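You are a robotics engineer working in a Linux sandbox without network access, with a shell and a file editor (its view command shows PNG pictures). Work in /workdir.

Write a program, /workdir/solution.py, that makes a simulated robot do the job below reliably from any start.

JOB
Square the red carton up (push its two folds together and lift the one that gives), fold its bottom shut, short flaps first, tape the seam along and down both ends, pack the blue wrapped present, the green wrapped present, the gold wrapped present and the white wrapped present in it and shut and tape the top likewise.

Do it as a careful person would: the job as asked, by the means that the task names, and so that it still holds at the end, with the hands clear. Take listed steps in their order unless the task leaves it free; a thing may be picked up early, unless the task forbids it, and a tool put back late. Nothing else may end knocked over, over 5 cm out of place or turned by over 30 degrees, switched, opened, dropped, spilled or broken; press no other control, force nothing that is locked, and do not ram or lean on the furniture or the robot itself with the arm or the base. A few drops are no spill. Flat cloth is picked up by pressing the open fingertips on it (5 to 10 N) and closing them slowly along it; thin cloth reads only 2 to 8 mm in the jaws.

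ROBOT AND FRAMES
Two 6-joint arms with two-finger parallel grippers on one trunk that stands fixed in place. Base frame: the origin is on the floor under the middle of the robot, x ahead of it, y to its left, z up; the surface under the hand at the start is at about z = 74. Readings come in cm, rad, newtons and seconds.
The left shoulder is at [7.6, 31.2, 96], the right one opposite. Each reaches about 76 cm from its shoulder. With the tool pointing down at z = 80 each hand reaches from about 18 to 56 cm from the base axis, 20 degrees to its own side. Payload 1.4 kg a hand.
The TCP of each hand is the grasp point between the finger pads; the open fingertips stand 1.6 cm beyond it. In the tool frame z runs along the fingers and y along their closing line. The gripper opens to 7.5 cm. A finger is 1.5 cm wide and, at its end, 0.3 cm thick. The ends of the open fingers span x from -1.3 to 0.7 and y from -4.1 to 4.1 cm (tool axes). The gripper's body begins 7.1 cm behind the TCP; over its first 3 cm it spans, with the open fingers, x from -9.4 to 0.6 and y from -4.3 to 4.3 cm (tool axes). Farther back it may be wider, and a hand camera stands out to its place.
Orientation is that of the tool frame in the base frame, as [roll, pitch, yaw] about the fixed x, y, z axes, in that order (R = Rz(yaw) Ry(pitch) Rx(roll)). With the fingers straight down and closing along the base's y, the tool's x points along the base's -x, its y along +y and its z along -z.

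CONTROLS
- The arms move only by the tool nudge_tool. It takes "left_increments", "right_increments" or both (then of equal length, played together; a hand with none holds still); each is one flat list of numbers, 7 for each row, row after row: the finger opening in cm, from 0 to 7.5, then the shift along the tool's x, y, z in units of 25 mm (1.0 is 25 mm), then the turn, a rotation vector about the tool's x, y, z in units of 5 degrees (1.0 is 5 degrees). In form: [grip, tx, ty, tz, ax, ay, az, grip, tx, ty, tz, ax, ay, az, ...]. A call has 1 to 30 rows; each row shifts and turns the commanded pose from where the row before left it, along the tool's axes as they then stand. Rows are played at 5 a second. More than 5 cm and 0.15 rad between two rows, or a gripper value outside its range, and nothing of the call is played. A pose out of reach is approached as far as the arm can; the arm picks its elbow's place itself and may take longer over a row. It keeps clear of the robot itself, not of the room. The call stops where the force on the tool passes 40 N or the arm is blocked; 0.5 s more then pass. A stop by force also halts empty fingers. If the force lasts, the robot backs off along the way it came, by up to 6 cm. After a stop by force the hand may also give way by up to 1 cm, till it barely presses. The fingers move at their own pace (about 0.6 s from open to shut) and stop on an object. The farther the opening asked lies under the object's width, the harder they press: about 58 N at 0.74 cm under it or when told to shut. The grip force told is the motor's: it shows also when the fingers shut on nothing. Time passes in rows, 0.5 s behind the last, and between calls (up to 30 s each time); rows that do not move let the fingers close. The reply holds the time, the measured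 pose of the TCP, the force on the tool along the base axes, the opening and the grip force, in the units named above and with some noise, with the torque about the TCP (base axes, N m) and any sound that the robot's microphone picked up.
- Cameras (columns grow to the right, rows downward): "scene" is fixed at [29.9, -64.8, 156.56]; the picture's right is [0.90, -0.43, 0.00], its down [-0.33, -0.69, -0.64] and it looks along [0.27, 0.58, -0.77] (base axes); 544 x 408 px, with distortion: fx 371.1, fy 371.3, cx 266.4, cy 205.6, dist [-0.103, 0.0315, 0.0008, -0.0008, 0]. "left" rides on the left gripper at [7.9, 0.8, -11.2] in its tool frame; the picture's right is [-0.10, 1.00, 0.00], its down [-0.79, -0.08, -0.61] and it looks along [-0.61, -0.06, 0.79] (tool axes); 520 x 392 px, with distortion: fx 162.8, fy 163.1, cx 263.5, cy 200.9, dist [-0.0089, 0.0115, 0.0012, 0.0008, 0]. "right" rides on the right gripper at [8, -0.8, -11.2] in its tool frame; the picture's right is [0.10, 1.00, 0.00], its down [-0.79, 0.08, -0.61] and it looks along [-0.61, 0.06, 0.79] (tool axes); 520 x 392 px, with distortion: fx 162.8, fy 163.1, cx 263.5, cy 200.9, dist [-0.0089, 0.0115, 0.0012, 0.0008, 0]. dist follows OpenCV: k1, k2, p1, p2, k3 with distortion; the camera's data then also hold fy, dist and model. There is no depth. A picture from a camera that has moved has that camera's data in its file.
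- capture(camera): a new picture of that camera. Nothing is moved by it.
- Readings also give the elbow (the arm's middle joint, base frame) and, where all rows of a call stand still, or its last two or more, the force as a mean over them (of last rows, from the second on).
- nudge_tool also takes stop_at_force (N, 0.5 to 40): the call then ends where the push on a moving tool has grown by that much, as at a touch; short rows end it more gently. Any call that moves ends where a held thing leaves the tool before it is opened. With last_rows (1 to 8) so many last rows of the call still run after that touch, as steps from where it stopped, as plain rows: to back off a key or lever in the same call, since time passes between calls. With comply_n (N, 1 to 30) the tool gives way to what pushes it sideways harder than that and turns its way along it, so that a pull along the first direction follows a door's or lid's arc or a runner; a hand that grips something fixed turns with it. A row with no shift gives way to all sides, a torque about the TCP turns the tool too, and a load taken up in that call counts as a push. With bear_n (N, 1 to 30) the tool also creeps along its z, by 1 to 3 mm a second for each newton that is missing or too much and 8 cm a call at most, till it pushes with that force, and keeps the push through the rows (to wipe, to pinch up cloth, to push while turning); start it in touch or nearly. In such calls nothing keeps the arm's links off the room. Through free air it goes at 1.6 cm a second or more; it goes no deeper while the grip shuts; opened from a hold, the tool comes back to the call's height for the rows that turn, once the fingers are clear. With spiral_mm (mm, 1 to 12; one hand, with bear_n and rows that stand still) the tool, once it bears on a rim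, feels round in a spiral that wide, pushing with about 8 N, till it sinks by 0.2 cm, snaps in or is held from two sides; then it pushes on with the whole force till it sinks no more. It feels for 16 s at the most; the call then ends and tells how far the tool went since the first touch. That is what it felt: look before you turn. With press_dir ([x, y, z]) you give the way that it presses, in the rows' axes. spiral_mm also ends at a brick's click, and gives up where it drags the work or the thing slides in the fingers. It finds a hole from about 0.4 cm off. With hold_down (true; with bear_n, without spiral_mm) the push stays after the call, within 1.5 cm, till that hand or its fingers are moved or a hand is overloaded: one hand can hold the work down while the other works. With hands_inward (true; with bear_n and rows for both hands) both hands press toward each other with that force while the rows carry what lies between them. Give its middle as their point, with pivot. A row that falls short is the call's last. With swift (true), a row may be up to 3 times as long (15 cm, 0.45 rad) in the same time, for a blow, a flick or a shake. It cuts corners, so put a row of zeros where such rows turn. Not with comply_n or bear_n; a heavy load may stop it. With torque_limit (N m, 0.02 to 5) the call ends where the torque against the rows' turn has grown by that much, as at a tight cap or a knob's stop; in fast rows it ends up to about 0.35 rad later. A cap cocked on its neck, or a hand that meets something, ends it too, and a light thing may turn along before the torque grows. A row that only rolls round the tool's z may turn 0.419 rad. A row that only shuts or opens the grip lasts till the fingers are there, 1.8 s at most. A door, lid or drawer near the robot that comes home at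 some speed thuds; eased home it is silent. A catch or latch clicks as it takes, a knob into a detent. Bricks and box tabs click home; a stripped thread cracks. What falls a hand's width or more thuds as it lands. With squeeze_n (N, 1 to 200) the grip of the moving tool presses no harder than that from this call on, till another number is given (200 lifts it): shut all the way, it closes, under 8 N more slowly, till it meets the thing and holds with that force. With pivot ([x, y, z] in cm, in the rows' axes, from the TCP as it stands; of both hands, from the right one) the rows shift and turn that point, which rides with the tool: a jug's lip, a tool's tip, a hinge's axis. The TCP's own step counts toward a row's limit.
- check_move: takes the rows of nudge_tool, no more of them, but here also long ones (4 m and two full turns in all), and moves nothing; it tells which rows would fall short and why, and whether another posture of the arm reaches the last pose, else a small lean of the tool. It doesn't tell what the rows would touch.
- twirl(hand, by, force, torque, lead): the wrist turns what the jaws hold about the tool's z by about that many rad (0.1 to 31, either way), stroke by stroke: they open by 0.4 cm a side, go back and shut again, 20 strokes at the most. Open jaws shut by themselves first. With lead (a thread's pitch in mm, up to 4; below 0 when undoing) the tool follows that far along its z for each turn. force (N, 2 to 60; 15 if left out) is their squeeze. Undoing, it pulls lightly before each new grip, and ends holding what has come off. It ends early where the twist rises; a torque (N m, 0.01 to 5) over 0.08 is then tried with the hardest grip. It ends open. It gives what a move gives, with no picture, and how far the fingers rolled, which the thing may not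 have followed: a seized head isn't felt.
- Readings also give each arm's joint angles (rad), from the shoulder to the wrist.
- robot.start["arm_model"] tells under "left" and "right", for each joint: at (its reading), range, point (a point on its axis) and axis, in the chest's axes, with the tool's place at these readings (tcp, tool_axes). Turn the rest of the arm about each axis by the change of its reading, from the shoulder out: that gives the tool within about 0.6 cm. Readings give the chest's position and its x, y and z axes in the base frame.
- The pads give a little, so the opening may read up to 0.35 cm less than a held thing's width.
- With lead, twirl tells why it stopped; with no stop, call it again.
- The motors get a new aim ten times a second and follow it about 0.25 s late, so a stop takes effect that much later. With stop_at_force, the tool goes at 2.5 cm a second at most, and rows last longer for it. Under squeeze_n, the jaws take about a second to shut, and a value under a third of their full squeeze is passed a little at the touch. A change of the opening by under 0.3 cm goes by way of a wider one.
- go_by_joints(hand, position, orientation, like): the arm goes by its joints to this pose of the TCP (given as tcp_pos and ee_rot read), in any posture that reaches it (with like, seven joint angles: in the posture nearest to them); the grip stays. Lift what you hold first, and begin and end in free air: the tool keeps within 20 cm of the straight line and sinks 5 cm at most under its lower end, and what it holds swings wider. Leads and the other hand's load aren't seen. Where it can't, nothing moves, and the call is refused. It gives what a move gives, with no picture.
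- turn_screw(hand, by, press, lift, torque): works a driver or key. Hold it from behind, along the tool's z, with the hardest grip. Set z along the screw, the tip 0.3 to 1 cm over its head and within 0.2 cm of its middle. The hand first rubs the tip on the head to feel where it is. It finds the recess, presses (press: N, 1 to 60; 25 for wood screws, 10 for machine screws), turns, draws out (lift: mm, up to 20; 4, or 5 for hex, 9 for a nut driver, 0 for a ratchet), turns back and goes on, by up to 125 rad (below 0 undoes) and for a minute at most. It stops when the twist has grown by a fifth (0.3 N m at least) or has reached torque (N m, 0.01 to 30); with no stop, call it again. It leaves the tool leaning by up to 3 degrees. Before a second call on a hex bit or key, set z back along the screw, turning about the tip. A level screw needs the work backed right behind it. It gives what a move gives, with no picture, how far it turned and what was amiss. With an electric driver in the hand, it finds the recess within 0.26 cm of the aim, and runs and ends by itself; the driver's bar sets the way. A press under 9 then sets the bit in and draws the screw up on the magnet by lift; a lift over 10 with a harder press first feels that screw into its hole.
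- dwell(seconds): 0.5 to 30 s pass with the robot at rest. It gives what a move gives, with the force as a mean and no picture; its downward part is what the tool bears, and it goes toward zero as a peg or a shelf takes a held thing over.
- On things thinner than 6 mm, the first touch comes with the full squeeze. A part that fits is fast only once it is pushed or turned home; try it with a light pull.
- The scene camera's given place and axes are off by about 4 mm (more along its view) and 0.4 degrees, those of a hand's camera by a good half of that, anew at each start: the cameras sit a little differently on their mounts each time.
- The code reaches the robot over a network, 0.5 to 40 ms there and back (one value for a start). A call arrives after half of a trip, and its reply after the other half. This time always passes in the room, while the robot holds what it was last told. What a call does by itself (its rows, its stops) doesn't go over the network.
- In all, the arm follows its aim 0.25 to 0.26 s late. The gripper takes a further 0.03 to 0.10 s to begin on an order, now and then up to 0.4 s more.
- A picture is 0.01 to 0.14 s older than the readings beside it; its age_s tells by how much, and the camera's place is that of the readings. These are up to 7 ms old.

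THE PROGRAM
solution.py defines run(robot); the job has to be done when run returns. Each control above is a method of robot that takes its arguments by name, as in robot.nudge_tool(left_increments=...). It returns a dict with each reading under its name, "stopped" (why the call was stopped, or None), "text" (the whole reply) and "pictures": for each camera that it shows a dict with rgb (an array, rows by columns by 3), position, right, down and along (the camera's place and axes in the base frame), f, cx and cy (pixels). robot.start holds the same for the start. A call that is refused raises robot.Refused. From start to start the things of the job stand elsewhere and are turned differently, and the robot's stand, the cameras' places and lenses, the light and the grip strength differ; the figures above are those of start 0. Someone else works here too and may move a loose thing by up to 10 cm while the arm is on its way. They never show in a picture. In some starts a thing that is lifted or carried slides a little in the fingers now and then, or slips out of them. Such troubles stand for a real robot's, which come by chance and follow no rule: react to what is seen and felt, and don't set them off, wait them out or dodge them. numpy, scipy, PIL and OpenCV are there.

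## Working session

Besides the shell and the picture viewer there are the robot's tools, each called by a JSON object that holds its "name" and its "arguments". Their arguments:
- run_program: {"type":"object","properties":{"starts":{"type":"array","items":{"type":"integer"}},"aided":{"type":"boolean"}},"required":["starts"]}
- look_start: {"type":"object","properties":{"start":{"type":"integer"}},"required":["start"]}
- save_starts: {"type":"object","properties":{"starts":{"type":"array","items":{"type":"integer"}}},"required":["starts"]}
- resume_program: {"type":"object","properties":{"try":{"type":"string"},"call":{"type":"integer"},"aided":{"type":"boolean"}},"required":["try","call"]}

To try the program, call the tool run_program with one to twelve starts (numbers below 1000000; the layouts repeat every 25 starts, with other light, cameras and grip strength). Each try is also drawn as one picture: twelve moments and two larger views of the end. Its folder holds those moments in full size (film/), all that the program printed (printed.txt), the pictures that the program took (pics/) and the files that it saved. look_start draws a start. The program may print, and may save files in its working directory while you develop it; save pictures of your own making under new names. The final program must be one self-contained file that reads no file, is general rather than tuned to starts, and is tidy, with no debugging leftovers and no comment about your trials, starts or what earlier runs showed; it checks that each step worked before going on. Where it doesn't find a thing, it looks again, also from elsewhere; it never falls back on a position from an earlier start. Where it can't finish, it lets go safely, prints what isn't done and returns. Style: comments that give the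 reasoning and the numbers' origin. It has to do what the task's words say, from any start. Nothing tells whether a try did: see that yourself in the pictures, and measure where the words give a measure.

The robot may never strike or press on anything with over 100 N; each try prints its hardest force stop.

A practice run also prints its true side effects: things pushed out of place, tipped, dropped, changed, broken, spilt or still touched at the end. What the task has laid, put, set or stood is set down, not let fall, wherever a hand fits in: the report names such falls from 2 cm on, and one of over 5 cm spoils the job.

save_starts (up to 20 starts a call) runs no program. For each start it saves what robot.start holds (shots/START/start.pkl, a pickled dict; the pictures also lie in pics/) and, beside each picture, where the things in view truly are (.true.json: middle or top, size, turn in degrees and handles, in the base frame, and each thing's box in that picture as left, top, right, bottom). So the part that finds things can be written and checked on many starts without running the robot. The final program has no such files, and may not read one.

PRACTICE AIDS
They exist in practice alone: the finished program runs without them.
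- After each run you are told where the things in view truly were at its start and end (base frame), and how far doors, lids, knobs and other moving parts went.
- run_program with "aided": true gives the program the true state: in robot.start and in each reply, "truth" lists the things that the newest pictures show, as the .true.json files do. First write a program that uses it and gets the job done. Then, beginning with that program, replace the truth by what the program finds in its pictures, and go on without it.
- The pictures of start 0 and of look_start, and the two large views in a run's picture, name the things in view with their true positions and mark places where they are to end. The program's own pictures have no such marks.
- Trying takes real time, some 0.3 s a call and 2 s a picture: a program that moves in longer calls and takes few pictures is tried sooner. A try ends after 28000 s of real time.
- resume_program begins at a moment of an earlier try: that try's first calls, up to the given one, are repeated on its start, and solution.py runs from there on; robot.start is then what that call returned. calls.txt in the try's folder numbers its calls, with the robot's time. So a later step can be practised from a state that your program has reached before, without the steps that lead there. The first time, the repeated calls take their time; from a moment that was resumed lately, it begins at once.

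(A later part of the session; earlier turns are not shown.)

{"name": "run_program", "arguments": {"starts": [172,173,174,175,176,177,178,179,180,181,193,195], "aided": false}}

```text
start 172: the program ran to its end; ended at 1090 s after 623 calls; force stops 0; side effects: none; picture: runs/079_start172/film.png
truly, at the start (base frame, cm): red carton middle [49.8, -12.5, 74.2], turned -90.0 degrees; wrapped present middle [35.1, 5.3, 75.9], turned 116.0 degrees; red carton inside top [45.3, -12.5, 82.3], turned -90.0 degrees; wrapped present middle [43.5, 18.0, 76.0], turned 130.0 degrees; wrapped present middle [52.7, 20.1, 75.7], turned 98.0 degrees; wrapped present middle [62.0, 18.2, 76.0], turned -156.0 degrees; red carton left bottom flap middle [41.1, -9.5, 74.8], turned to 0.0 degrees (shut 90.0, open 0.0); red carton front bottom flap middle [40.7, -12.5, 74.2], turned to 0.0 degrees (shut 90.0, open 0.0); red carton left wall middle [49.8, -9.5, 74.8], turned to 2.0 degrees (shut 90.0, open 0.0); red carton back bottom flap middle [40.7, -28.5, 75.1], turned to 0.0 degrees (shut 90.0, open 0.0); red carton back wall middle [49.8, -28.5, 75.1], turned to 178.0 degrees (shut 90.0, open 0.0); red carton left top flap middle [58.5, -9.5, 74.8], turned to 0.0 degrees (shut 90.0, open 0.0); red carton front top flap middle [58.9, -12.5, 74.2], turned to 0.0 degrees (shut 90.0, open 0.0); red carton back top flap middle [58.9, -28.5, 75.1], turned to 0.0 degrees (shut 90.0, open 0.0)
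truly, at the end (base frame, cm): red carton middle [39.6, -19.2, 79.2], turned 147.0 degrees; red carton right top flap middle [38.0, -8.5, 83.9], turned to 90.0 degrees (shut 90.0, open 0.0); red carton front top flap middle [41.8, -15.8, 84.3], turned to 90.2 degrees (shut 90.0, open 0.0); red carton right wall middle [34.6, -6.3, 79.2], turned to 90.1 degrees (shut 90.0, open 0.0); red carton back top flap middle [46.2, -8.8, 84.3], turned to 90.2 degrees (shut 90.0, open 0.0); red carton left top flap middle [50.0, -16.1, 83.9], turned to 90.0 degrees (shut 90.0, open 0.0); red carton back wall middle [48.4, -5.4, 79.2], turned to 89.9 degrees (shut 90.0, open 0.0); red carton left wall middle [53.4, -18.3, 79.2], turned to 90.1 degrees (shut 90.0, open 0.0); blue tape gun middle [51.7, -55.4, 76.9], turned 10.0 degrees
truly, parts that move: red carton left bottom flap turns from 90 (shut) to 0 (open) degrees: 0 at the start, 0 to 124.3 on the way, 89.7 at the end; red carton front bottom flap turns from 90 (shut) to 0 (open) degrees: 0 at the start, -0.6 to 90.3 on the way, 90 at the end; red carton left wall turns from 90 (shut) to 0 (open) degrees: 2 at the start, 2 to 135 on the way, 90.1 at the end; red carton back bottom flap turns from 90 (shut) to 0 (open) degrees: 0 at the start, -0.9 to 90.3 on the way, 90 at the end; red carton back wall turns from 90 (shut) to 0 (open) degrees: 178 at the start, 45 to 178 on the way, 89.9 at the end; red carton left top flap turns from 90 (shut) to 0 (open) degrees: 0 at the start, -1.5 to 122.8 on the way, 90 at the end; red carton front top flap turns from 90 (shut) to 0 (open) degrees: 0 at the start, -1.1 to 90.3 on the way, 90.2 at the end; red carton back top flap turns from 90 (shut) to 0 (open) degrees: 0 at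 the start, -0.8 to 90.3 on the way, 90.2 at the end
The carton is packed and taped.

start 173: the program ran to its end; ended at 996 s after 570 calls; force stops 0; side effects: none; picture: runs/079_start173/film.png
truly, at the start (base frame, cm): red carton middle [43.3, -9.2, 74.2], turned -83.0 degrees; wrapped present middle [33.8, 10.3, 75.9], turned -31.0 degrees; red carton inside top [38.9, -9.8, 82.3], turned -83.0 degrees; wrapped present middle [36.4, 21.5, 76.0], turned -84.0 degrees; wrapped present middle [55.6, 10.6, 75.7], turned -178.0 degrees; wrapped present middle [47.5, 19.4, 76.0], turned 54.0 degrees; red carton left bottom flap middle [34.3, -7.4, 74.8], turned to 0.0 degrees (shut 90.0, open 0.0); red carton front bottom flap middle [34.3, -10.4, 74.2], turned to 0.0 degrees (shut 90.0, open 0.0); red carton left wall middle [42.9, -6.3, 74.8], turned to 2.0 degrees (shut 90.0, open 0.0); red carton back bottom flap middle [36.3, -26.3, 75.1], turned to 0.0 degrees (shut 90.0, open 0.0); red carton right bottom flap middle [37.1, -29.2, 74.5], turned to -0.0 degrees (shut 90.0, open 0.0); red carton back wall middle [45.4, -25.1, 75.1], turned to 178.0 degrees (shut 90.0, open 0.0); red carton left top flap middle [51.6, -5.1, 74.8], turned to 0.0 degrees (shut 90.0, open 0.0); red carton front top flap middle [52.4, -8.1, 74.2], turned to 0.0 degrees (shut 90.0, open 0.0); red carton right wall middle [45.8, -28.1, 74.5], turned to 2.0 degrees (shut 90.0, open 0.0); red carton back top flap middle [54.4, -23.9, 75.1], turned to 0.0 degrees (shut 90.0, open 0.0)
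truly, at the end (base frame, cm): red carton middle [39.6, -19.6, 79.2], turned 147.0 degrees; red carton front top flap middle [41.9, -16.2, 84.3], turned to 90.2 degrees (shut 90.0, open 0.0); red carton right top flap middle [38.2, -8.9, 83.9], turned to 90.0 degrees (shut 90.0, open 0.0); red carton right wall middle [34.8, -6.6, 79.2], turned to 90.3 degrees (shut 90.0, open 0.0); red carton back top flap middle [46.4, -9.3, 84.3], turned to 90.2 degrees (shut 90.0, open 0.0); red carton left top flap middle [50.1, -16.6, 83.9], turned to 90.0 degrees (shut 90.0, open 0.0); red carton back wall middle [48.7, -5.9, 79.2], turned to 89.7 degrees (shut 90.0, open 0.0); red carton left wall middle [53.5, -18.9, 79.2], turned to 90.3 degrees (shut 90.0, open 0.0); blue tape gun middle [54.7, -48.9, 76.9], turned 8.0 degrees
truly, parts that move: red carton left bottom flap turns from 90 (shut) to 0 (open) degrees: 0 at the start, 0 to 126.4 on the way, 89.7 at the end; red carton front bottom flap turns from 90 (shut) to 0 (open) degrees: 0 at the start, 0 to 90.3 on the way, 90 at the end; red carton left wall turns from 90 (shut) to 0 (open) degrees: 2 at the start, 2 to 135 on the way, 90.3 at the end; red carton back bottom flap turns from 90 (shut) to 0 (open) degrees: 0 at the start, 0 to 90.3 on the way, 90 at the end; red carton right bottom flap turns from 90 (shut) to 0 (open) degrees: -0 at the start, -0 to 138.4 on the way, 89.7 at the end; red carton back wall turns from 90 (shut) to 0 (open) degrees: 178 at the start, 45 to 178 on the way, 89.7 at the end; red carton left top flap turns from 90 (shut) to 0 (open) degrees: 0 at the start, 0 to 124.9 on the way, 90 at the end; red carton front top flap turns from 90 (shut) to 0 (open) degrees: 0 at the start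, -1.5 to 90.3 on the way, 90.2 at the end
The carton is packed and taped.

start 174: the program ran to its end; ended at 1080 s after 626 calls; force stops 0; side effects: none; picture: runs/079_start174/film.png
truly, at the start (base frame, cm): red carton middle [40.3, -21.3, 74.2], turned -77.0 degrees; wrapped present middle [34.2, -1.0, 75.9], turned 21.0 degrees; red carton inside top [36.0, -22.3, 82.3], turned -77.0 degrees; wrapped present middle [40.0, 11.4, 76.0], turned 12.0 degrees; wrapped present middle [50.2, 1.0, 75.7], turned -18.0 degrees; wrapped present middle [59.9, 5.1, 76.0], turned -115.0 degrees; red carton left bottom flap middle [31.2, -20.3, 74.8], turned to 0.0 degrees (shut 90.0, open 0.0); red carton front bottom flap middle [31.4, -23.3, 74.2], turned to 0.0 degrees (shut 90.0, open 0.0); red carton left wall middle [39.7, -18.3, 74.8], turned to 2.0 degrees (shut 90.0, open 0.0); red carton back bottom flap middle [35.0, -38.9, 75.1], turned to 0.0 degrees (shut 90.0, open 0.0); red carton back wall middle [43.9, -36.9, 75.1], turned to 178.0 degrees (shut 90.0, open 0.0); red carton right bottom flap middle [36.0, -41.7, 74.5], turned to -0.0 degrees (shut 90.0, open 0.0); red carton left top flap middle [48.2, -16.4, 74.8], turned to 0.0 degrees (shut 90.0, open 0.0); red carton front top flap middle [49.3, -19.2, 74.2], turned to 0.0 degrees (shut 90.0, open 0.0); red carton back top flap middle [52.8, -34.8, 75.1], turned to 0.0 degrees (shut 90.0, open 0.0)
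truly, at the end (base frame, cm): red carton middle [39.8, -19.3, 79.2], turned 146.0 degrees; red carton right top flap middle [38.4, -8.6, 83.9], turned to 89.9 degrees (shut 90.0, open 0.0); red carton front top flap middle [42.1, -16.0, 84.3], turned to 90.2 degrees (shut 90.0, open 0.0); red carton right wall middle [35.0, -6.3, 79.2], turned to 90.0 degrees (shut 90.0, open 0.0); red carton back top flap middle [46.6, -9.1, 84.3], turned to 90.2 degrees (shut 90.0, open 0.0); red carton left top flap middle [50.3, -16.5, 83.9], turned to 89.9 degrees (shut 90.0, open 0.0); red carton back wall middle [48.9, -5.7, 79.2], turned to 90.0 degrees (shut 90.0, open 0.0); blue tape gun middle [49.5, -59.0, 76.9], turned -20.0 degrees
truly, parts that move: red carton left bottom flap turns from 90 (shut) to 0 (open) degrees: 0 at the start, 0 to 127.6 on the way, 89.7 at the end; red carton front bottom flap turns from 90 (shut) to 0 (open) degrees: 0 at the start, -0.4 to 90.3 on the way, 90 at the end; red carton left wall turns from 90 (shut) to 0 (open) degrees: 2 at the start, 2 to 135 on the way, 90 at the end; red carton back bottom flap turns from 90 (shut) to 0 (open) degrees: 0 at the start, -0.6 to 90.3 on the way, 90 at the end; red carton back wall turns from 90 (shut) to 0 (open) degrees: 178 at the start, 45 to 178 on the way, 90 at the end; red carton right bottom flap turns from 90 (shut) to 0 (open) degrees: -0 at the start, -0 to 131 on the way, 89.7 at the end; red carton left top flap turns from 90 (shut) to 0 (open) degrees: 0 at the start, -1.8 to 128.2 on the way, 89.9 at the end; red carton front top flap turns from 90 (shut) to 0 (open) degrees: 0 at the start, -1.2 to 90.3 on the way, 90.2 at the end
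Beginning an action anew, because the hand missed the gold present.
The carton is packed and taped.

start 175: the program ran to its end; ended at 1124 s after 638 calls; force stops 0; side effects: none; picture: runs/079_start175/film.png
truly, at the start (base frame, cm): red carton middle [48.7, -10.9, 74.2], turned -76.0 degrees; wrapped present middle [49.8, 21.9, 75.9], turned 5.0 degrees; red carton inside top [44.4, -12.0, 82.3], turned -76.0 degrees; wrapped present middle [35.5, 23.5, 76.0], turned 139.0 degrees; wrapped present middle [60.2, 10.0, 75.7], turned -127.0 degrees; wrapped present middle [62.8, 22.3, 76.0], turned -41.0 degrees; red carton left bottom flap middle [39.5, -10.1, 74.8], turned to 0.0 degrees (shut 90.0, open 0.0); red carton front bottom flap middle [39.8, -13.1, 74.2], turned to 0.0 degrees (shut 90.0, open 0.0); red carton left wall middle [48.0, -8.0, 74.8], turned to 2.0 degrees (shut 90.0, open 0.0); red carton back bottom flap middle [43.6, -28.6, 75.1], turned to 0.0 degrees (shut 90.0, open 0.0); red carton back wall middle [52.5, -26.4, 75.1], turned to 178.0 degrees (shut 90.0, open 0.0); red carton left top flap middle [56.5, -5.9, 74.8], turned to 0.0 degrees (shut 90.0, open 0.0); red carton front top flap middle [57.6, -8.7, 74.2], turned to 0.0 degrees (shut 90.0, open 0.0); kettle switch middle [68.8, 56.3, 85.8], turned to 0.0 degrees (shut 0.0, open 14.0); red carton back top flap middle [61.4, -24.3, 75.1], turned to 0.0 degrees (shut 90.0, open 0.0); mug middle [65.5, 80.0, 86.7], turned -150.0 degrees
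truly, at the end (base frame, cm): red carton middle [38.7, -19.2, 79.2], turned 147.0 degrees; red carton right top flap middle [37.1, -8.4, 83.9], turned to 89.9 degrees (shut 90.0, open 0.0); red carton front top flap middle [40.9, -15.8, 84.3], turned to 90.2 degrees (shut 90.0, open 0.0); red carton right wall middle [33.7, -6.2, 79.2], turned to 89.5 degrees (shut 90.0, open 0.0); red carton back top flap middle [45.2, -8.8, 84.3], turned to 90.2 degrees (shut 90.0, open 0.0); red carton left top flap middle [49.0, -16.1, 83.9], turned to 89.9 degrees (shut 90.0, open 0.0); red carton back wall middle [47.4, -5.3, 79.2], turned to 90.5 degrees (shut 90.0, open 0.0); blue tape gun middle [51.5, -50.0, 76.9], turned 10.0 degrees; red carton left wall middle [52.5, -18.3, 79.2], turned to 89.5 degrees (shut 90.0, open 0.0)
truly, parts that move: red carton left bottom flap turns from 90 (shut) to 0 (open) degrees: 0 at the start, 0 to 127.7 on the way, 89.7 at the end; red carton front bottom flap turns from 90 (shut) to 0 (open) degrees: 0 at the start, -0.6 to 90.3 on the way, 90 at the end; red carton left wall turns from 90 (shut) to 0 (open) degrees: 2 at the start, 2 to 135 on the way, 89.5 at the end; red carton back bottom flap turns from 90 (shut) to 0 (open) degrees: 0 at the start, -0.2 to 90.3 on the way, 90 at the end; red carton back wall turns from 90 (shut) to 0 (open) degrees: 178 at the start, 45 to 178 on the way, 90.5 at the end; red carton left top flap turns from 90 (shut) to 0 (open) degrees: 0 at the start, -0.3 to 122 on the way, 89.9 at the end; red carton front top flap turns from 90 (shut) to 0 (open) degrees: 0 at the start, -1 to 90.3 on the way, 90.2 at the end; kettle switch turns from 0 (shut) to 14 (open) degrees: 0 at the start, 0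 to 0 on the way, 0 at the end
The carton is packed and taped.

start 176: the program ran to its end; ended at 1051 s after 610 calls; force stops 0; side effects: none; picture: runs/079_start176/film.png
truly, at the start (base frame, cm): red carton middle [49.6, -23.3, 74.2], turned -78.0 degrees; wrapped present middle [36.0, 3.9, 75.9], turned -14.0 degrees; red carton inside top [45.2, -24.3, 82.3], turned -78.0 degrees; wrapped present middle [36.9, 16.5, 76.0], turned -100.0 degrees; wrapped present middle [53.6, 11.4, 75.7], turned 150.0 degrees; wrapped present middle [49.3, 0.7, 76.0], turned 114.0 degrees; red carton left bottom flap middle [40.4, -22.2, 74.8], turned to 0.0 degrees (shut 90.0, open 0.0); red carton front bottom flap middle [40.7, -25.2, 74.2], turned to 0.0 degrees (shut 90.0, open 0.0); red carton left wall middle [49.0, -20.4, 74.8], turned to 2.0 degrees (shut 90.0, open 0.0); red carton back bottom flap middle [44.0, -40.9, 75.1], turned to 0.0 degrees (shut 90.0, open 0.0); red carton left top flap middle [57.5, -18.6, 74.8], turned to 0.0 degrees (shut 90.0, open 0.0); red carton front top flap middle [58.5, -21.5, 74.2], turned to 0.0 degrees (shut 90.0, open 0.0); red carton back wall middle [52.9, -39.0, 75.1], turned to 178.0 degrees (shut 90.0, open 0.0); red carton back top flap middle [61.8, -37.1, 75.1], turned to 0.0 degrees (shut 90.0, open 0.0); kettle switch middle [63.8, 51.3, 85.8], turned to 0.0 degrees (shut 0.0, open 14.0); carton leaflet middle [79.9, -18.8, 87.3], turned -96.0 degrees
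truly, at the end (base frame, cm): red carton middle [38.7, -19.3, 79.2], turned 148.0 degrees; red carton right top flap middle [37.0, -8.7, 83.9], turned to 90.0 degrees (shut 90.0, open 0.0); red carton front top flap middle [40.8, -15.9, 84.3], turned to 90.1 degrees (shut 90.0, open 0.0); red carton right wall middle [33.6, -6.5, 79.2], turned to 90.3 degrees (shut 90.0, open 0.0); red carton back top flap middle [45.3, -9.0, 84.3], turned to 90.3 degrees (shut 90.0, open 0.0); red carton left top flap middle [49.1, -16.2, 83.9], turned to 90.0 degrees (shut 90.0, open 0.0); red carton back wall middle [47.5, -5.5, 79.2], turned to 89.7 degrees (shut 90.0, open 0.0); red carton left wall middle [52.6, -18.4, 79.2], turned to 90.3 degrees (shut 90.0, open 0.0)
truly, parts that move: red carton left bottom flap turns from 90 (shut) to 0 (open) degrees: 0 at the start, 0 to 125.1 on the way, 89.7 at the end; red carton front bottom flap turns from 90 (shut) to 0 (open) degrees: 0 at the start, 0 to 90.3 on the way, 90 at the end; red carton left wall turns from 90 (shut) to 0 (open) degrees: 2 at the start, 2 to 135 on the way, 90.3 at the end; red carton back bottom flap turns from 90 (shut) to 0 (open) degrees: 0 at the start, -0.6 to 90.3 on the way, 89.8 at the end; red carton left top flap turns from 90 (shut) to 0 (open) degrees: 0 at the start, 0 to 128.9 on the way, 90 at the end; red carton front top flap turns from 90 (shut) to 0 (open) degrees: 0 at the start, -0.7 to 90.3 on the way, 90.1 at the end; red carton back wall turns from 90 (shut) to 0 (open) degrees: 178 at the start, 45 to 178 on the way, 89.7 at the end; red carton back top flap turns from 90 (shut) to 0 (open) degrees: 0 at the start, -1.3 to 90.3 on the way, 90.3 at the end
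The carton is packed and taped.

start 177: the program ran to its end; ended at 1032 s after 596 calls; force stops 0; side effects: none; picture: runs/079_start177/film.png
truly, at the start (base frame, cm): red carton middle [41.1, -20.9, 74.2], turned -91.0 degrees; wrapped present middle [37.3, -0.7, 75.9], turned -33.0 degrees; red carton inside top [36.6, -20.8, 82.3], turned -91.0 degrees; wrapped present middle [33.7, 12.0, 76.0], turned -153.0 degrees; wrapped present middle [50.9, 1.8, 75.7], turned -153.0 degrees; wrapped present middle [43.7, 12.9, 76.0], turned 90.0 degrees; red carton left bottom flap middle [32.4, -17.7, 74.8], turned to 0.0 degrees (shut 90.0, open 0.0); red carton front bottom flap middle [31.9, -20.8, 74.2], turned to 0.0 degrees (shut 90.0, open 0.0); red carton left wall middle [41.1, -17.9, 74.8], turned to 2.0 degrees (shut 90.0, open 0.0); red carton back bottom flap middle [31.7, -36.7, 75.1], turned to 0.0 degrees (shut 90.0, open 0.0); red carton back wall middle [40.8, -36.9, 75.1], turned to 178.0 degrees (shut 90.0, open 0.0); red carton left top flap middle [49.8, -18.0, 74.8], turned to 0.0 degrees (shut 90.0, open 0.0); red carton front top flap middle [50.2, -21.1, 74.2], turned to 0.0 degrees (shut 90.0, open 0.0); red carton right bottom flap middle [32.0, -39.8, 74.5], turned to -0.0 degrees (shut 90.0, open 0.0); red carton right wall middle [40.7, -39.9, 74.5], turned to 2.0 degrees (shut 90.0, open 0.0); red carton back top flap middle [49.9, -37.0, 75.1], turned to 0.0 degrees (shut 90.0, open 0.0)
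truly, at the end (base frame, cm): red carton middle [39.1, -19.4, 79.2], turned 147.0 degrees; red carton right top flap middle [37.6, -8.7, 83.9], turned to 89.9 degrees (shut 90.0, open 0.0); red carton front top flap middle [41.4, -16.0, 84.3], turned to 90.2 degrees (shut 90.0, open 0.0); red carton right wall middle [34.2, -6.5, 79.2], turned to 90.0 degrees (shut 90.0, open 0.0); red carton back top flap middle [45.8, -9.1, 84.3], turned to 90.2 degrees (shut 90.0, open 0.0); red carton left top flap middle [49.6, -16.4, 83.9], turned to 89.9 degrees (shut 90.0, open 0.0); red carton back wall middle [48.0, -5.7, 79.2], turned to 90.0 degrees (shut 90.0, open 0.0); blue tape gun middle [47.6, -57.1, 76.9], turned 16.0 degrees; red carton left wall middle [53.0, -18.6, 79.2], turned to 90.0 degrees (shut 90.0, open 0.0)
truly, parts that move: red carton left bottom flap turns from 90 (shut) to 0 (open) degrees: 0 at the start, 0 to 124.7 on the way, 89.7 at the end; red carton front bottom flap turns from 90 (shut) to 0 (open) degrees: 0 at the start, -0.7 to 90.3 on the way, 90 at the end; red carton left wall turns from 90 (shut) to 0 (open) degrees: 2 at the start, 2 to 135 on the way, 90 at the end; red carton back bottom flap turns from 90 (shut) to 0 (open) degrees: 0 at the start, 0 to 90.3 on the way, 90 at the end; red carton back wall turns from 90 (shut) to 0 (open) degrees: 178 at the start, 45 to 178 on the way, 90 at the end; red carton left top flap turns from 90 (shut) to 0 (open) degrees: 0 at the start, 0 to 126 on the way, 89.9 at the end; red carton front top flap turns from 90 (shut) to 0 (open) degrees: 0 at the start, -1.9 to 90.3 on the way, 90.2 at the end; red carton right bottom flap turns from 90 (shut) to 0 (open) degrees: -0 at the start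, -0 to 136.3 on the way, 89.7 at the end
The carton is packed and taped.

start 178: the program ran to its end; ended at 1057 s after 607 calls; force stops 0; side effects: none; picture: runs/079_start178/film.png
truly, at the start (base frame, cm): red carton middle [48.0, -26.7, 74.2], turned -70.0 degrees; wrapped present middle [43.3, -3.2, 75.9], turned -150.0 degrees; red carton inside top [43.8, -28.3, 82.3], turned -70.0 degrees; wrapped present middle [38.3, 9.2, 76.0], turned 70.0 degrees; wrapped present middle [58.7, -3.5, 75.7], turned 132.0 degrees; wrapped present middle [62.5, 6.4, 76.0], turned 14.0 degrees; red carton left bottom flap middle [38.7, -26.9, 74.8], turned to 0.0 degrees (shut 90.0, open 0.0); red carton front bottom flap middle [39.4, -29.9, 74.2], turned to 0.0 degrees (shut 90.0, open 0.0); red carton left wall middle [46.9, -23.9, 74.8], turned to 2.0 degrees (shut 90.0, open 0.0); red carton back bottom flap middle [45.0, -44.9, 75.1], turned to 0.0 degrees (shut 90.0, open 0.0); red carton back wall middle [53.5, -41.7, 75.1], turned to 178.0 degrees (shut 90.0, open 0.0); red carton left top flap middle [55.1, -20.9, 74.8], turned to 0.0 degrees (shut 90.0, open 0.0); red carton front top flap middle [56.5, -23.6, 74.2], turned to 0.0 degrees (shut 90.0, open 0.0); red carton back top flap middle [62.1, -38.6, 75.1], turned to 0.0 degrees (shut 90.0, open 0.0); kettle switch middle [68.8, 41.3, 85.8], turned to 0.0 degrees (shut 0.0, open 14.0); carton leaflet middle [78.4, -33.2, 87.3], turned -82.0 degrees
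truly, at the end (base frame, cm): red carton middle [39.6, -22.8, 79.2], turned 146.0 degrees; red carton front top flap middle [41.8, -19.4, 84.3], turned to 90.2 degrees (shut 90.0, open 0.0); red carton right top flap middle [38.2, -12.0, 83.9], turned to 90.0 degrees (shut 90.0, open 0.0); red carton left top flap middle [50.0, -19.9, 83.9], turned to 90.0 degrees (shut 90.0, open 0.0); red carton right wall middle [34.8, -9.8, 79.2], turned to 89.9 degrees (shut 90.0, open 0.0); red carton back top flap middle [46.4, -12.6, 84.3], turned to 90.3 degrees (shut 90.0, open 0.0); red carton back wall middle [48.6, -9.2, 79.2], turned to 90.1 degrees (shut 90.0, open 0.0)
truly, parts that move: red carton left bottom flap turns from 90 (shut) to 0 (open) degrees: 0 at the start, 0 to 124.2 on the way, 89.7 at the end; red carton front bottom flap turns from 90 (shut) to 0 (open) degrees: 0 at the start, -0.6 to 90.3 on the way, 90 at the end; red carton left wall turns from 90 (shut) to 0 (open) degrees: 2 at the start, 2 to 135 on the way, 89.9 at the end; red carton back bottom flap turns from 90 (shut) to 0 (open) degrees: 0 at the start, 0 to 90.3 on the way, 90 at the end; red carton back wall turns from 90 (shut) to 0 (open) degrees: 178 at the start, 45 to 178 on the way, 90.1 at the end; red carton left top flap turns from 90 (shut) to 0 (open) degrees: 0 at the start, 0 to 122.5 on the way, 90 at the end; red carton front top flap turns from 90 (shut) to 0 (open) degrees: 0 at the start, -2.1 to 90.3 on the way, 90.2 at the end; red carton back top flap turns from 90 (shut) to 0 (open) degrees: 0 at the start, -0.2 to 90.3 on the way, 90.3 at the end
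The carton is packed and taped.

start 179: the program ran to its end; ended at 979 s after 538 calls; force stops 0; side effects: present blue was dropped, not set down; wrapped present was let fall 10 cm into its place; picture: runs/079_start179/film.png
truly, at the start (base frame, cm): red carton middle [43.0, -10.6, 74.2], turned -72.0 degrees; wrapped present middle [44.4, 10.9, 75.9], turned -89.0 degrees; red carton inside top [38.8, -12.0, 82.3], turned -72.0 degrees; wrapped present middle [50.4, 22.9, 76.0], turned -18.0 degrees; wrapped present middle [56.5, 9.6, 75.7], turned 159.0 degrees; wrapped present middle [63.3, 22.3, 76.0], turned 132.0 degrees; red carton left bottom flap middle [33.8, -10.5, 74.8], turned to 0.0 degrees (shut 90.0, open 0.0); red carton front bottom flap middle [34.3, -13.4, 74.2], turned to 0.0 degrees (shut 90.0, open 0.0); red carton left wall middle [42.1, -7.7, 74.8], turned to 2.0 degrees (shut 90.0, open 0.0); red carton back bottom flap middle [39.3, -28.6, 75.1], turned to 0.0 degrees (shut 90.0, open 0.0); red carton back wall middle [48.0, -25.8, 75.1], turned to 178.0 degrees (shut 90.0, open 0.0); red carton left top flap middle [50.4, -5.0, 74.8], turned to 0.0 degrees (shut 90.0, open 0.0); red carton front top flap middle [51.7, -7.7, 74.2], turned to 0.0 degrees (shut 90.0, open 0.0); red carton back top flap middle [56.7, -22.9, 75.1], turned to 0.0 degrees (shut 90.0, open 0.0); kettle switch middle [68.8, 56.3, 85.8], turned to 0.0 degrees (shut 0.0, open 14.0)
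truly, at the end (base frame, cm): red carton middle [39.0, -4.9, 79.2], turned 18.0 degrees; wrapped present middle [47.2, 7.3, 75.9], turned -19.0 degrees; wrapped present middle [50.4, 22.9, 76.0], turned -18.0 degrees; wrapped present middle [56.8, 9.6, 75.7], turned 159.0 degrees; wrapped present middle [63.3, 22.3, 76.0], turned 132.0 degrees; red carton back top flap middle [44.1, -20.4, 88.4], turned to 0.4 degrees (shut 90.0, open 0.0); red carton front top flap middle [39.0, -4.9, 88.4], turned to 0.9 degrees (shut 90.0, open 0.0); red carton left top flap middle [31.0, -16.1, 88.0], turned to 0.9 degrees (shut 90.0, open 0.0); red carton back wall middle [44.1, -20.5, 79.3], turned to 90.4 degrees (shut 90.0, open 0.0); red carton left wall middle [30.9, -16.1, 79.3], turned to 89.6 degrees (shut 90.0, open 0.0); blue tape gun middle [49.6, -46.1, 76.9], turned 39.0 degrees; red carton right top flap middle [52.2, -9.2, 88.0], turned to 0.0 degrees (shut 90.0, open 0.0); red carton left bottom flap middle [34.8, -14.8, 74.6], turned to 89.9 degrees (shut 90.0, open 0.0); red carton back bottom flap middle [42.8, -16.6, 74.2], turned to 89.9 degrees (shut 90.0, open 0.0); red carton front bottom flap middle [40.2, -8.8, 74.2], turned to 90.2 degrees (shut 90.0, open 0.0); red carton right wall middle [52.2, -9.3, 79.3], turned to 89.6 degrees (shut 90.0, open 0.0)
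truly, parts that move: red carton left bottom flap turns from 90 (shut) to 0 (open) degrees: 0 at the start, 0 to 125.7 on the way, 89.9 at the end; red carton front bottom flap turns from 90 (shut) to 0 (open) degrees: 0 at the start, -0.8 to 90.3 on the way, 90.2 at the end; red carton left wall turns from 90 (shut) to 0 (open) degrees: 2 at the start, 2 to 135 on the way, 89.6 at the end; red carton back bottom flap turns from 90 (shut) to 0 (open) degrees: 0 at the start, -0.2 to 90.3 on the way, 89.9 at the end; red carton back wall turns from 90 (shut) to 0 (open) degrees: 178 at the start, 45 to 178 on the way, 90.4 at the end; red carton left top flap turns from 90 (shut) to 0 (open) degrees: 0 at the start, 0 to 1 on the way, 0.9 at the end; red carton front top flap turns from 90 (shut) to 0 (open) degrees: 0 at the start, 0 to 8.7 on the way, 0.9 at the end; red carton back top flap turns from 90 (shut) to 0 (open) degrees: 0 at the start, -1.9 to 4.6 on the way, 0.4 at the end
Beginning an action anew, because the carton is not as expected.
Beginning an action anew, because the carton is not as expected.
Beginning an action anew, because the carton is not as expected.
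Beginning an action anew, because the carton is not as expected.
Beginning an action anew, because the carton is not as expected.
Beginning an action anew, because the carton is not as expected.
Beginning an action anew, because the carton is not as expected.
Beginning an action anew, because the carton is not as expected.
Beginning an action anew, because the blue present has slipped from the hand.
Stopped while packing the blue present: the carton is not as expected. Not done: packing the blue present, packing the green present, packing the gold present, packing the white present, folding the top shut, taping the top, putting the tape gun back.

start 180: the program ran to its end; ended at 1109 s after 625 calls; force stops 0; side effects: none; picture: runs/079_start180/film.png
truly, at the start (base frame, cm): red carton middle [45.2, -28.3, 74.2], turned 13.0 degrees; wrapped present middle [39.5, 0.1, 75.9], turned 180.0 degrees; red carton inside top [46.2, -32.6, 82.3], turned 13.0 degrees; wrapped present middle [41.0, 8.2, 76.0], turned -7.0 degrees; wrapped present middle [52.5, -2.9, 75.7], turned -92.0 degrees; wrapped present middle [62.5, 6.4, 76.0], turned 169.0 degrees; red carton left top flap middle [40.3, -20.4, 74.8], turned to 0.0 degrees (shut 90.0, open 0.0); red carton left wall middle [42.3, -29.0, 74.8], turned to 2.0 degrees (shut 90.0, open 0.0); red carton front top flap middle [43.2, -19.4, 74.2], turned to 0.0 degrees (shut 90.0, open 0.0); red carton left bottom flap middle [44.3, -37.5, 74.8], turned to 0.0 degrees (shut 90.0, open 0.0); red carton front bottom flap middle [47.3, -37.2, 74.2], turned to 0.0 degrees (shut 90.0, open 0.0); red carton back top flap middle [58.7, -15.8, 75.1], turned to 0.0 degrees (shut 90.0, open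 0.0); red carton back wall middle [60.8, -24.6, 75.1], turned to 178.0 degrees (shut 90.0, open 0.0); kettle switch middle [68.8, 41.3, 85.8], turned to 0.0 degrees (shut 0.0, open 14.0); red carton right top flap middle [61.8, -15.5, 74.5], turned to -0.0 degrees (shut 90.0, open 0.0); red carton back bottom flap middle [62.9, -33.5, 75.1], turned to 0.0 degrees (shut 90.0, open 0.0)
truly, at the end (base frame, cm): red carton middle [38.8, -22.5, 79.2], turned 146.0 degrees; red carton front top flap middle [41.0, -19.1, 84.3], turned to 90.2 degrees (shut 90.0, open 0.0); red carton left top flap middle [49.1, -19.6, 83.9], turned to 90.0 degrees (shut 90.0, open 0.0); red carton right top flap middle [37.3, -11.6, 83.9], turned to 90.0 degrees (shut 90.0, open 0.0); red carton right wall middle [33.9, -9.4, 79.2], turned to 89.2 degrees (shut 90.0, open 0.0); red carton back top flap middle [45.4, -12.1, 84.3], turned to 90.3 degrees (shut 90.0, open 0.0); red carton back wall middle [47.6, -8.7, 79.2], turned to 90.8 degrees (shut 90.0, open 0.0)
truly, parts that move: red carton left top flap turns from 90 (shut) to 0 (open) degrees: 0 at the start, 0 to 121.4 on the way, 90 at the end; red carton left wall turns from 90 (shut) to 0 (open) degrees: 2 at the start, 2 to 135 on the way, 89.2 at the end; red carton front top flap turns from 90 (shut) to 0 (open) degrees: 0 at the start, -1.6 to 90.3 on the way, 90.2 at the end; red carton left bottom flap turns from 90 (shut) to 0 (open) degrees: 0 at the start, 0 to 121.6 on the way, 89.7 at the end; red carton front bottom flap turns from 90 (shut) to 0 (open) degrees: 0 at the start, -0.3 to 90.3 on the way, 90 at the end; red carton back top flap turns from 90 (shut) to 0 (open) degrees: 0 at the start, -0.6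 to 90.3 on the way, 90.3 at the end; red carton back wall turns from 90 (shut) to 0 (open) degrees: 178 at the start, 45 to 178 on the way, 90.8 at the end; kettle switch turns from 0 (shut) to 14 (open) degrees: 0 at the start, 0 to 0 on the way, 0 at the end
The carton is packed and taped.

start 181: the program ran to its end; ended at 1119 s after 659 calls; force stops 0; side effects: none; picture: runs/079_start181/film.png
truly, at the start (base frame, cm): wrapped present middle [35.7, 4.6, 75.9], turned 0.0 degrees; red carton inside top [45.3, -12.5, 82.3], turned -90.0 degrees; wrapped present middle [62.8, 18.5, 76.0], turned 109.0 degrees; wrapped present middle [48.6, 3.9, 75.7], turned 50.0 degrees; wrapped present middle [50.0, 16.1, 76.0], turned 162.0 degrees; red carton front bottom flap middle [40.7, -12.5, 74.2], turned to 0.0 degrees (shut 90.0, open 0.0); red carton left bottom flap middle [41.1, -9.5, 74.8], turned to 0.0 degrees (shut 90.0, open 0.0); red carton back bottom flap middle [40.7, -28.5, 75.1], turned to 0.0 degrees (shut 90.0, open 0.0); red carton right bottom flap middle [41.1, -31.5, 74.5], turned to -0.0 degrees (shut 90.0, open 0.0); red carton left wall middle [49.8, -9.5, 74.8], turned to 2.0 degrees (shut 90.0, open 0.0); red carton back wall middle [49.8, -28.5, 75.1], turned to 178.0 degrees (shut 90.0, open 0.0); red carton right wall middle [49.8, -31.5, 74.5], turned to 2.0 degrees (shut 90.0, open 0.0); red carton left top flap middle [58.5, -9.5, 74.8], turned to 0.0 degrees (shut 90.0, open 0.0); red carton front top flap middle [58.9, -12.5, 74.2], turned to 0.0 degrees (shut 90.0, open 0.0); red carton back top flap middle [58.9, -28.5, 75.1], turned to 0.0 degrees (shut 90.0, open 0.0); red carton right top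 flap middle [58.5, -31.5, 74.5], turned to -0.0 degrees (shut 90.0, open 0.0)
truly, at the end (base frame, cm): red carton middle [39.9, -20.0, 79.2], turned 147.0 degrees; red carton right top flap middle [38.4, -9.4, 83.9], turned to 90.0 degrees (shut 90.0, open 0.0); red carton front top flap middle [42.1, -16.5, 84.3], turned to 90.2 degrees (shut 90.0, open 0.0); red carton right wall middle [35.1, -7.1, 79.2], turned to 91.1 degrees (shut 90.0, open 0.0); red carton back top flap middle [46.8, -9.8, 84.3], turned to 90.3 degrees (shut 90.0, open 0.0); red carton left top flap middle [50.5, -16.9, 83.9], turned to 90.0 degrees (shut 90.0, open 0.0); red carton back wall middle [49.0, -6.4, 79.2], turned to 88.9 degrees (shut 90.0, open 0.0); red carton left wall middle [53.9, -19.2, 79.2], turned to 91.1 degrees (shut 90.0, open 0.0); blue tape gun middle [51.6, -55.9, 76.9], turned 10.0 degrees
truly, parts that move: red carton front bottom flap turns from 90 (shut) to 0 (open) degrees: 0 at the start, -0.1 to 90.3 on the way, 90 at the end; red carton left bottom flap turns from 90 (shut) to 0 (open) degrees: 0 at the start, 0 to 122.8 on the way, 89.7 at the end; red carton back bottom flap turns from 90 (shut) to 0 (open) degrees: 0 at the start, -0.2 to 90.3 on the way, 90 at the end; red carton right bottom flap turns from 90 (shut) to 0 (open) degrees: -0 at the start, -0 to 140.7 on the way, 89.7 at the end; red carton left wall turns from 90 (shut) to 0 (open) degrees: 2 at the start, 2 to 135 on the way, 91.1 at the end; red carton back wall turns from 90 (shut) to 0 (open) degrees: 178 at the start, 45 to 178 on the way, 88.9 at the end; red carton right wall turns from 90 (shut) to 0 (open) degrees: 2 at the start, 2 to 135 on the way, 91.1 at the end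; red carton left top flap turns from 90 (shut) to 0 (open) degrees: 0 at the start, -1.8 to 127.3 on the way, 90 at the end
Beginning an action anew, because the green present cannot be reached.
Beginning an action anew, because the hand missed the white present.
The carton is packed and taped.

start 193: the program ran to its end; ended at 1228 s after 750 calls; force stops 0; side effects: none; picture: runs/079_start193/film.png
truly, at the start (base frame, cm): wrapped present middle [46.5, 0.2, 75.9], turned 167.0 degrees; red carton inside top [47.6, -16.6, 82.3], turned -89.0 degrees; wrapped present middle [41.8, 10.9, 76.0], turned 105.0 degrees; wrapped present middle [59.2, 1.1, 75.7], turned 3.0 degrees; wrapped present middle [59.9, 11.8, 76.0], turned -140.0 degrees; red carton left bottom flap middle [43.2, -13.7, 74.8], turned to 0.0 degrees (shut 90.0, open 0.0); red carton front bottom flap middle [42.9, -16.7, 74.2], turned to 0.0 degrees (shut 90.0, open 0.0); red carton back bottom flap middle [43.2, -32.7, 75.1], turned to 0.0 degrees (shut 90.0, open 0.0); red carton left wall middle [52.0, -13.5, 74.8], turned to 2.0 degrees (shut 90.0, open 0.0); red carton back wall middle [52.4, -32.5, 75.1], turned to 178.0 degrees (shut 90.0, open 0.0); red carton left top flap middle [60.7, -13.4, 74.8], turned to 0.0 degrees (shut 90.0, open 0.0); red carton front top flap middle [61.2, -16.4, 74.2], turned to 0.0 degrees (shut 90.0, open 0.0); red carton back top flap middle [61.5, -32.3, 75.1], turned to 0.0 degrees (shut 90.0, open 0.0)
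truly, at the end (base frame, cm): red carton middle [39.3, -19.4, 79.2], turned 147.0 degrees; red carton right top flap middle [37.8, -8.6, 83.9], turned to 89.9 degrees (shut 90.0, open 0.0); red carton front top flap middle [41.5, -16.0, 84.3], turned to 90.2 degrees (shut 90.0, open 0.0); red carton right wall middle [34.4, -6.3, 79.2], turned to 89.1 degrees (shut 90.0, open 0.0); red carton back top flap middle [45.9, -9.0, 84.3], turned to 90.2 degrees (shut 90.0, open 0.0); red carton left top flap middle [49.6, -16.5, 83.9], turned to 89.9 degrees (shut 90.0, open 0.0); red carton back wall middle [48.1, -5.6, 79.2], turned to 90.9 degrees (shut 90.0, open 0.0); blue tape gun middle [53.8, -55.9, 76.9], turned 6.0 degrees
truly, parts that move: red carton left bottom flap turns from 90 (shut) to 0 (open) degrees: 0 at the start, 0 to 127.5 on the way, 89.7 at the end; red carton front bottom flap turns from 90 (shut) to 0 (open) degrees: 0 at the start, -0.3 to 90.3 on the way, 90 at the end; red carton back bottom flap turns from 90 (shut) to 0 (open) degrees: 0 at the start, -0.3 to 90.3 on the way, 90 at the end; red carton left wall turns from 90 (shut) to 0 (open) degrees: 2 at the start, 2 to 135 on the way, 89.1 at the end; red carton back wall turns from 90 (shut) to 0 (open) degrees: 178 at the start, 45 to 178 on the way, 90.9 at the end; red carton left top flap turns from 90 (shut) to 0 (open) degrees: 0 at the start, -1.1 to 121.2 on the way, 89.9 at the end; red carton front top flap turns from 90 (shut) to 0 (open) degrees: 0 at the start, -1.1 to 90.3 on the way, 90.2 at the end; red carton back top flap turns from 90 (shut) to 0 (open) degrees: 0 at the start, -1 to 90.3 on the way, 90.2 at the end
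Beginning an action anew, because the right hand cannot reach [57.  6. 81.].
Beginning an action anew, because the right hand cannot reach [58.  7. 81.].
The carton is packed and taped.

start 195: the program ran to its end; ended at 481 s after 319 calls; force stops 0; side effects: none; picture: runs/079_start195/film.png
truly, at the start (base frame, cm): red carton middle [50.0, -25.4, 74.2], turned -82.0 degrees; wrapped present middle [36.3, -3.8, 75.9], turned -25.0 degrees; red carton inside top [45.6, -26.0, 82.3], turned -82.0 degrees; wrapped present middle [37.4, 7.4, 76.0], turned 32.0 degrees; wrapped present middle [48.6, 0.0, 75.7], turned 151.0 degrees; wrapped present middle [60.1, -0.9, 76.0], turned -8.0 degrees; red carton left bottom flap middle [40.9, -23.6, 74.8], turned to 0.0 degrees (shut 90.0, open 0.0); red carton front bottom flap middle [41.0, -26.6, 74.2], turned to 0.0 degrees (shut 90.0, open 0.0); red carton left wall middle [49.6, -22.4, 74.8], turned to 2.0 degrees (shut 90.0, open 0.0); red carton back bottom flap middle [43.1, -42.4, 75.1], turned to 0.0 degrees (shut 90.0, open 0.0); kettle switch middle [63.8, 41.3, 85.8], turned to 0.0 degrees (shut 0.0, open 14.0); red carton back wall middle [52.2, -41.2, 75.1], turned to 178.0 degrees (shut 90.0, open 0.0); red carton left top flap middle [58.3, -21.2, 74.8], turned to 0.0 degrees (shut 90.0, open 0.0); red carton front top flap middle [59.1, -24.1, 74.2], turned to 0.0 degrees (shut 90.0, open 0.0); mug middle [60.5, 65.0, 86.7], turned -150.0 degrees; red carton back top flap middle [61.2, -40.0, 75.1], turned to 0.0 degrees (shut 90.0, open 0.0)
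truly, at the end (base frame, cm): red carton middle [37.9, -10.7, 74.2], turned -96.0 degrees; wrapped present middle [55.6, 9.5, 75.9], turned -15.0 degrees; red carton inside top [33.5, -10.2, 82.4], turned -96.0 degrees; wrapped present middle [37.4, 7.4, 76.0], turned 32.0 degrees; wrapped present middle [45.0, 2.0, 75.7], turned 169.0 degrees; wrapped present middle [60.1, -0.9, 76.0], turned -8.0 degrees; red carton back wall middle [36.1, -26.6, 75.1], turned to 178.0 degrees (shut 90.0, open 0.0); red carton back bottom flap middle [27.0, -25.6, 75.1], turned to 0.1 degrees (shut 90.0, open 0.0); red carton back top flap middle [45.2, -27.6, 75.1], turned to 0.4 degrees (shut 90.0, open 0.0); red carton left bottom flap middle [29.6, -6.7, 74.8], turned to 0.4 degrees (shut 90.0, open 0.0); red carton left wall middle [38.2, -7.7, 74.8], turned to 2.0 degrees (shut 90.0, open 0.0); red carton front bottom flap middle [28.8, -9.7, 74.2], turned to -0.0 degrees (shut 90.0, open 0.0); red carton left top flap middle [46.9, -8.7, 74.8], turned to 0.0 degrees (shut 90.0, open 0.0)
truly, parts that move: red carton left bottom flap turns from 90 (shut) to 0 (open) degrees: 0 at the start, 0 to 0.4 on the way, 0.4 at the end; red carton front bottom flap turns from 90 (shut) to 0 (open) degrees: 0 at the start, -0.1 to 0 on the way, -0 at the end; red carton left wall turns from 90 (shut) to 0 (open) degrees: 2 at the start, 2 to 2 on the way, 2 at the end; red carton back bottom flap turns from 90 (shut) to 0 (open) degrees: 0 at the start, 0 to 0.1 on the way, 0.1 at the end; kettle switch turns from 0 (shut) to 14 (open) degrees: 0 at the start, 0 to 0 on the way, 0 at the end; red carton back wall turns from 90 (shut) to 0 (open) degrees: 178 at the start, 178 to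 178 on the way, 178 at the end; red carton left top flap turns from 90 (shut) to 0 (open) degrees: 0 at the start, 0 to 0 on the way, 0 at the end; red carton front top flap turns from 90 (shut) to 0 (open) degrees: 0 at the start, 0 to 0 on the way, 0 at the end
Beginning an action anew, because the fingers slipped off the fold.
Beginning an action anew, because the fingers slipped off the fold.
Beginning an action anew, because the fingers slipped off the fold.
Beginning an action anew, because the fingers slipped off the fold.
Beginning an action anew, because the fingers slipped off the fold.
Beginning an action anew, because the fingers slipped off the fold.
Beginning an action anew, because the fingers slipped off the fold.
Beginning an action anew, because the fingers slipped off the fold.
Beginning an action anew, because the fingers slipped off the fold.
Stopped while squaring the carton up: the fingers slipped off the fold. Not done: squaring the carton up, folding the bottom shut, taping the bottom, turning the carton over, packing the blue present, packing the green present, packing the gold present, packing the white present, folding the top shut, taping the top, putting the tape gun back.
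```

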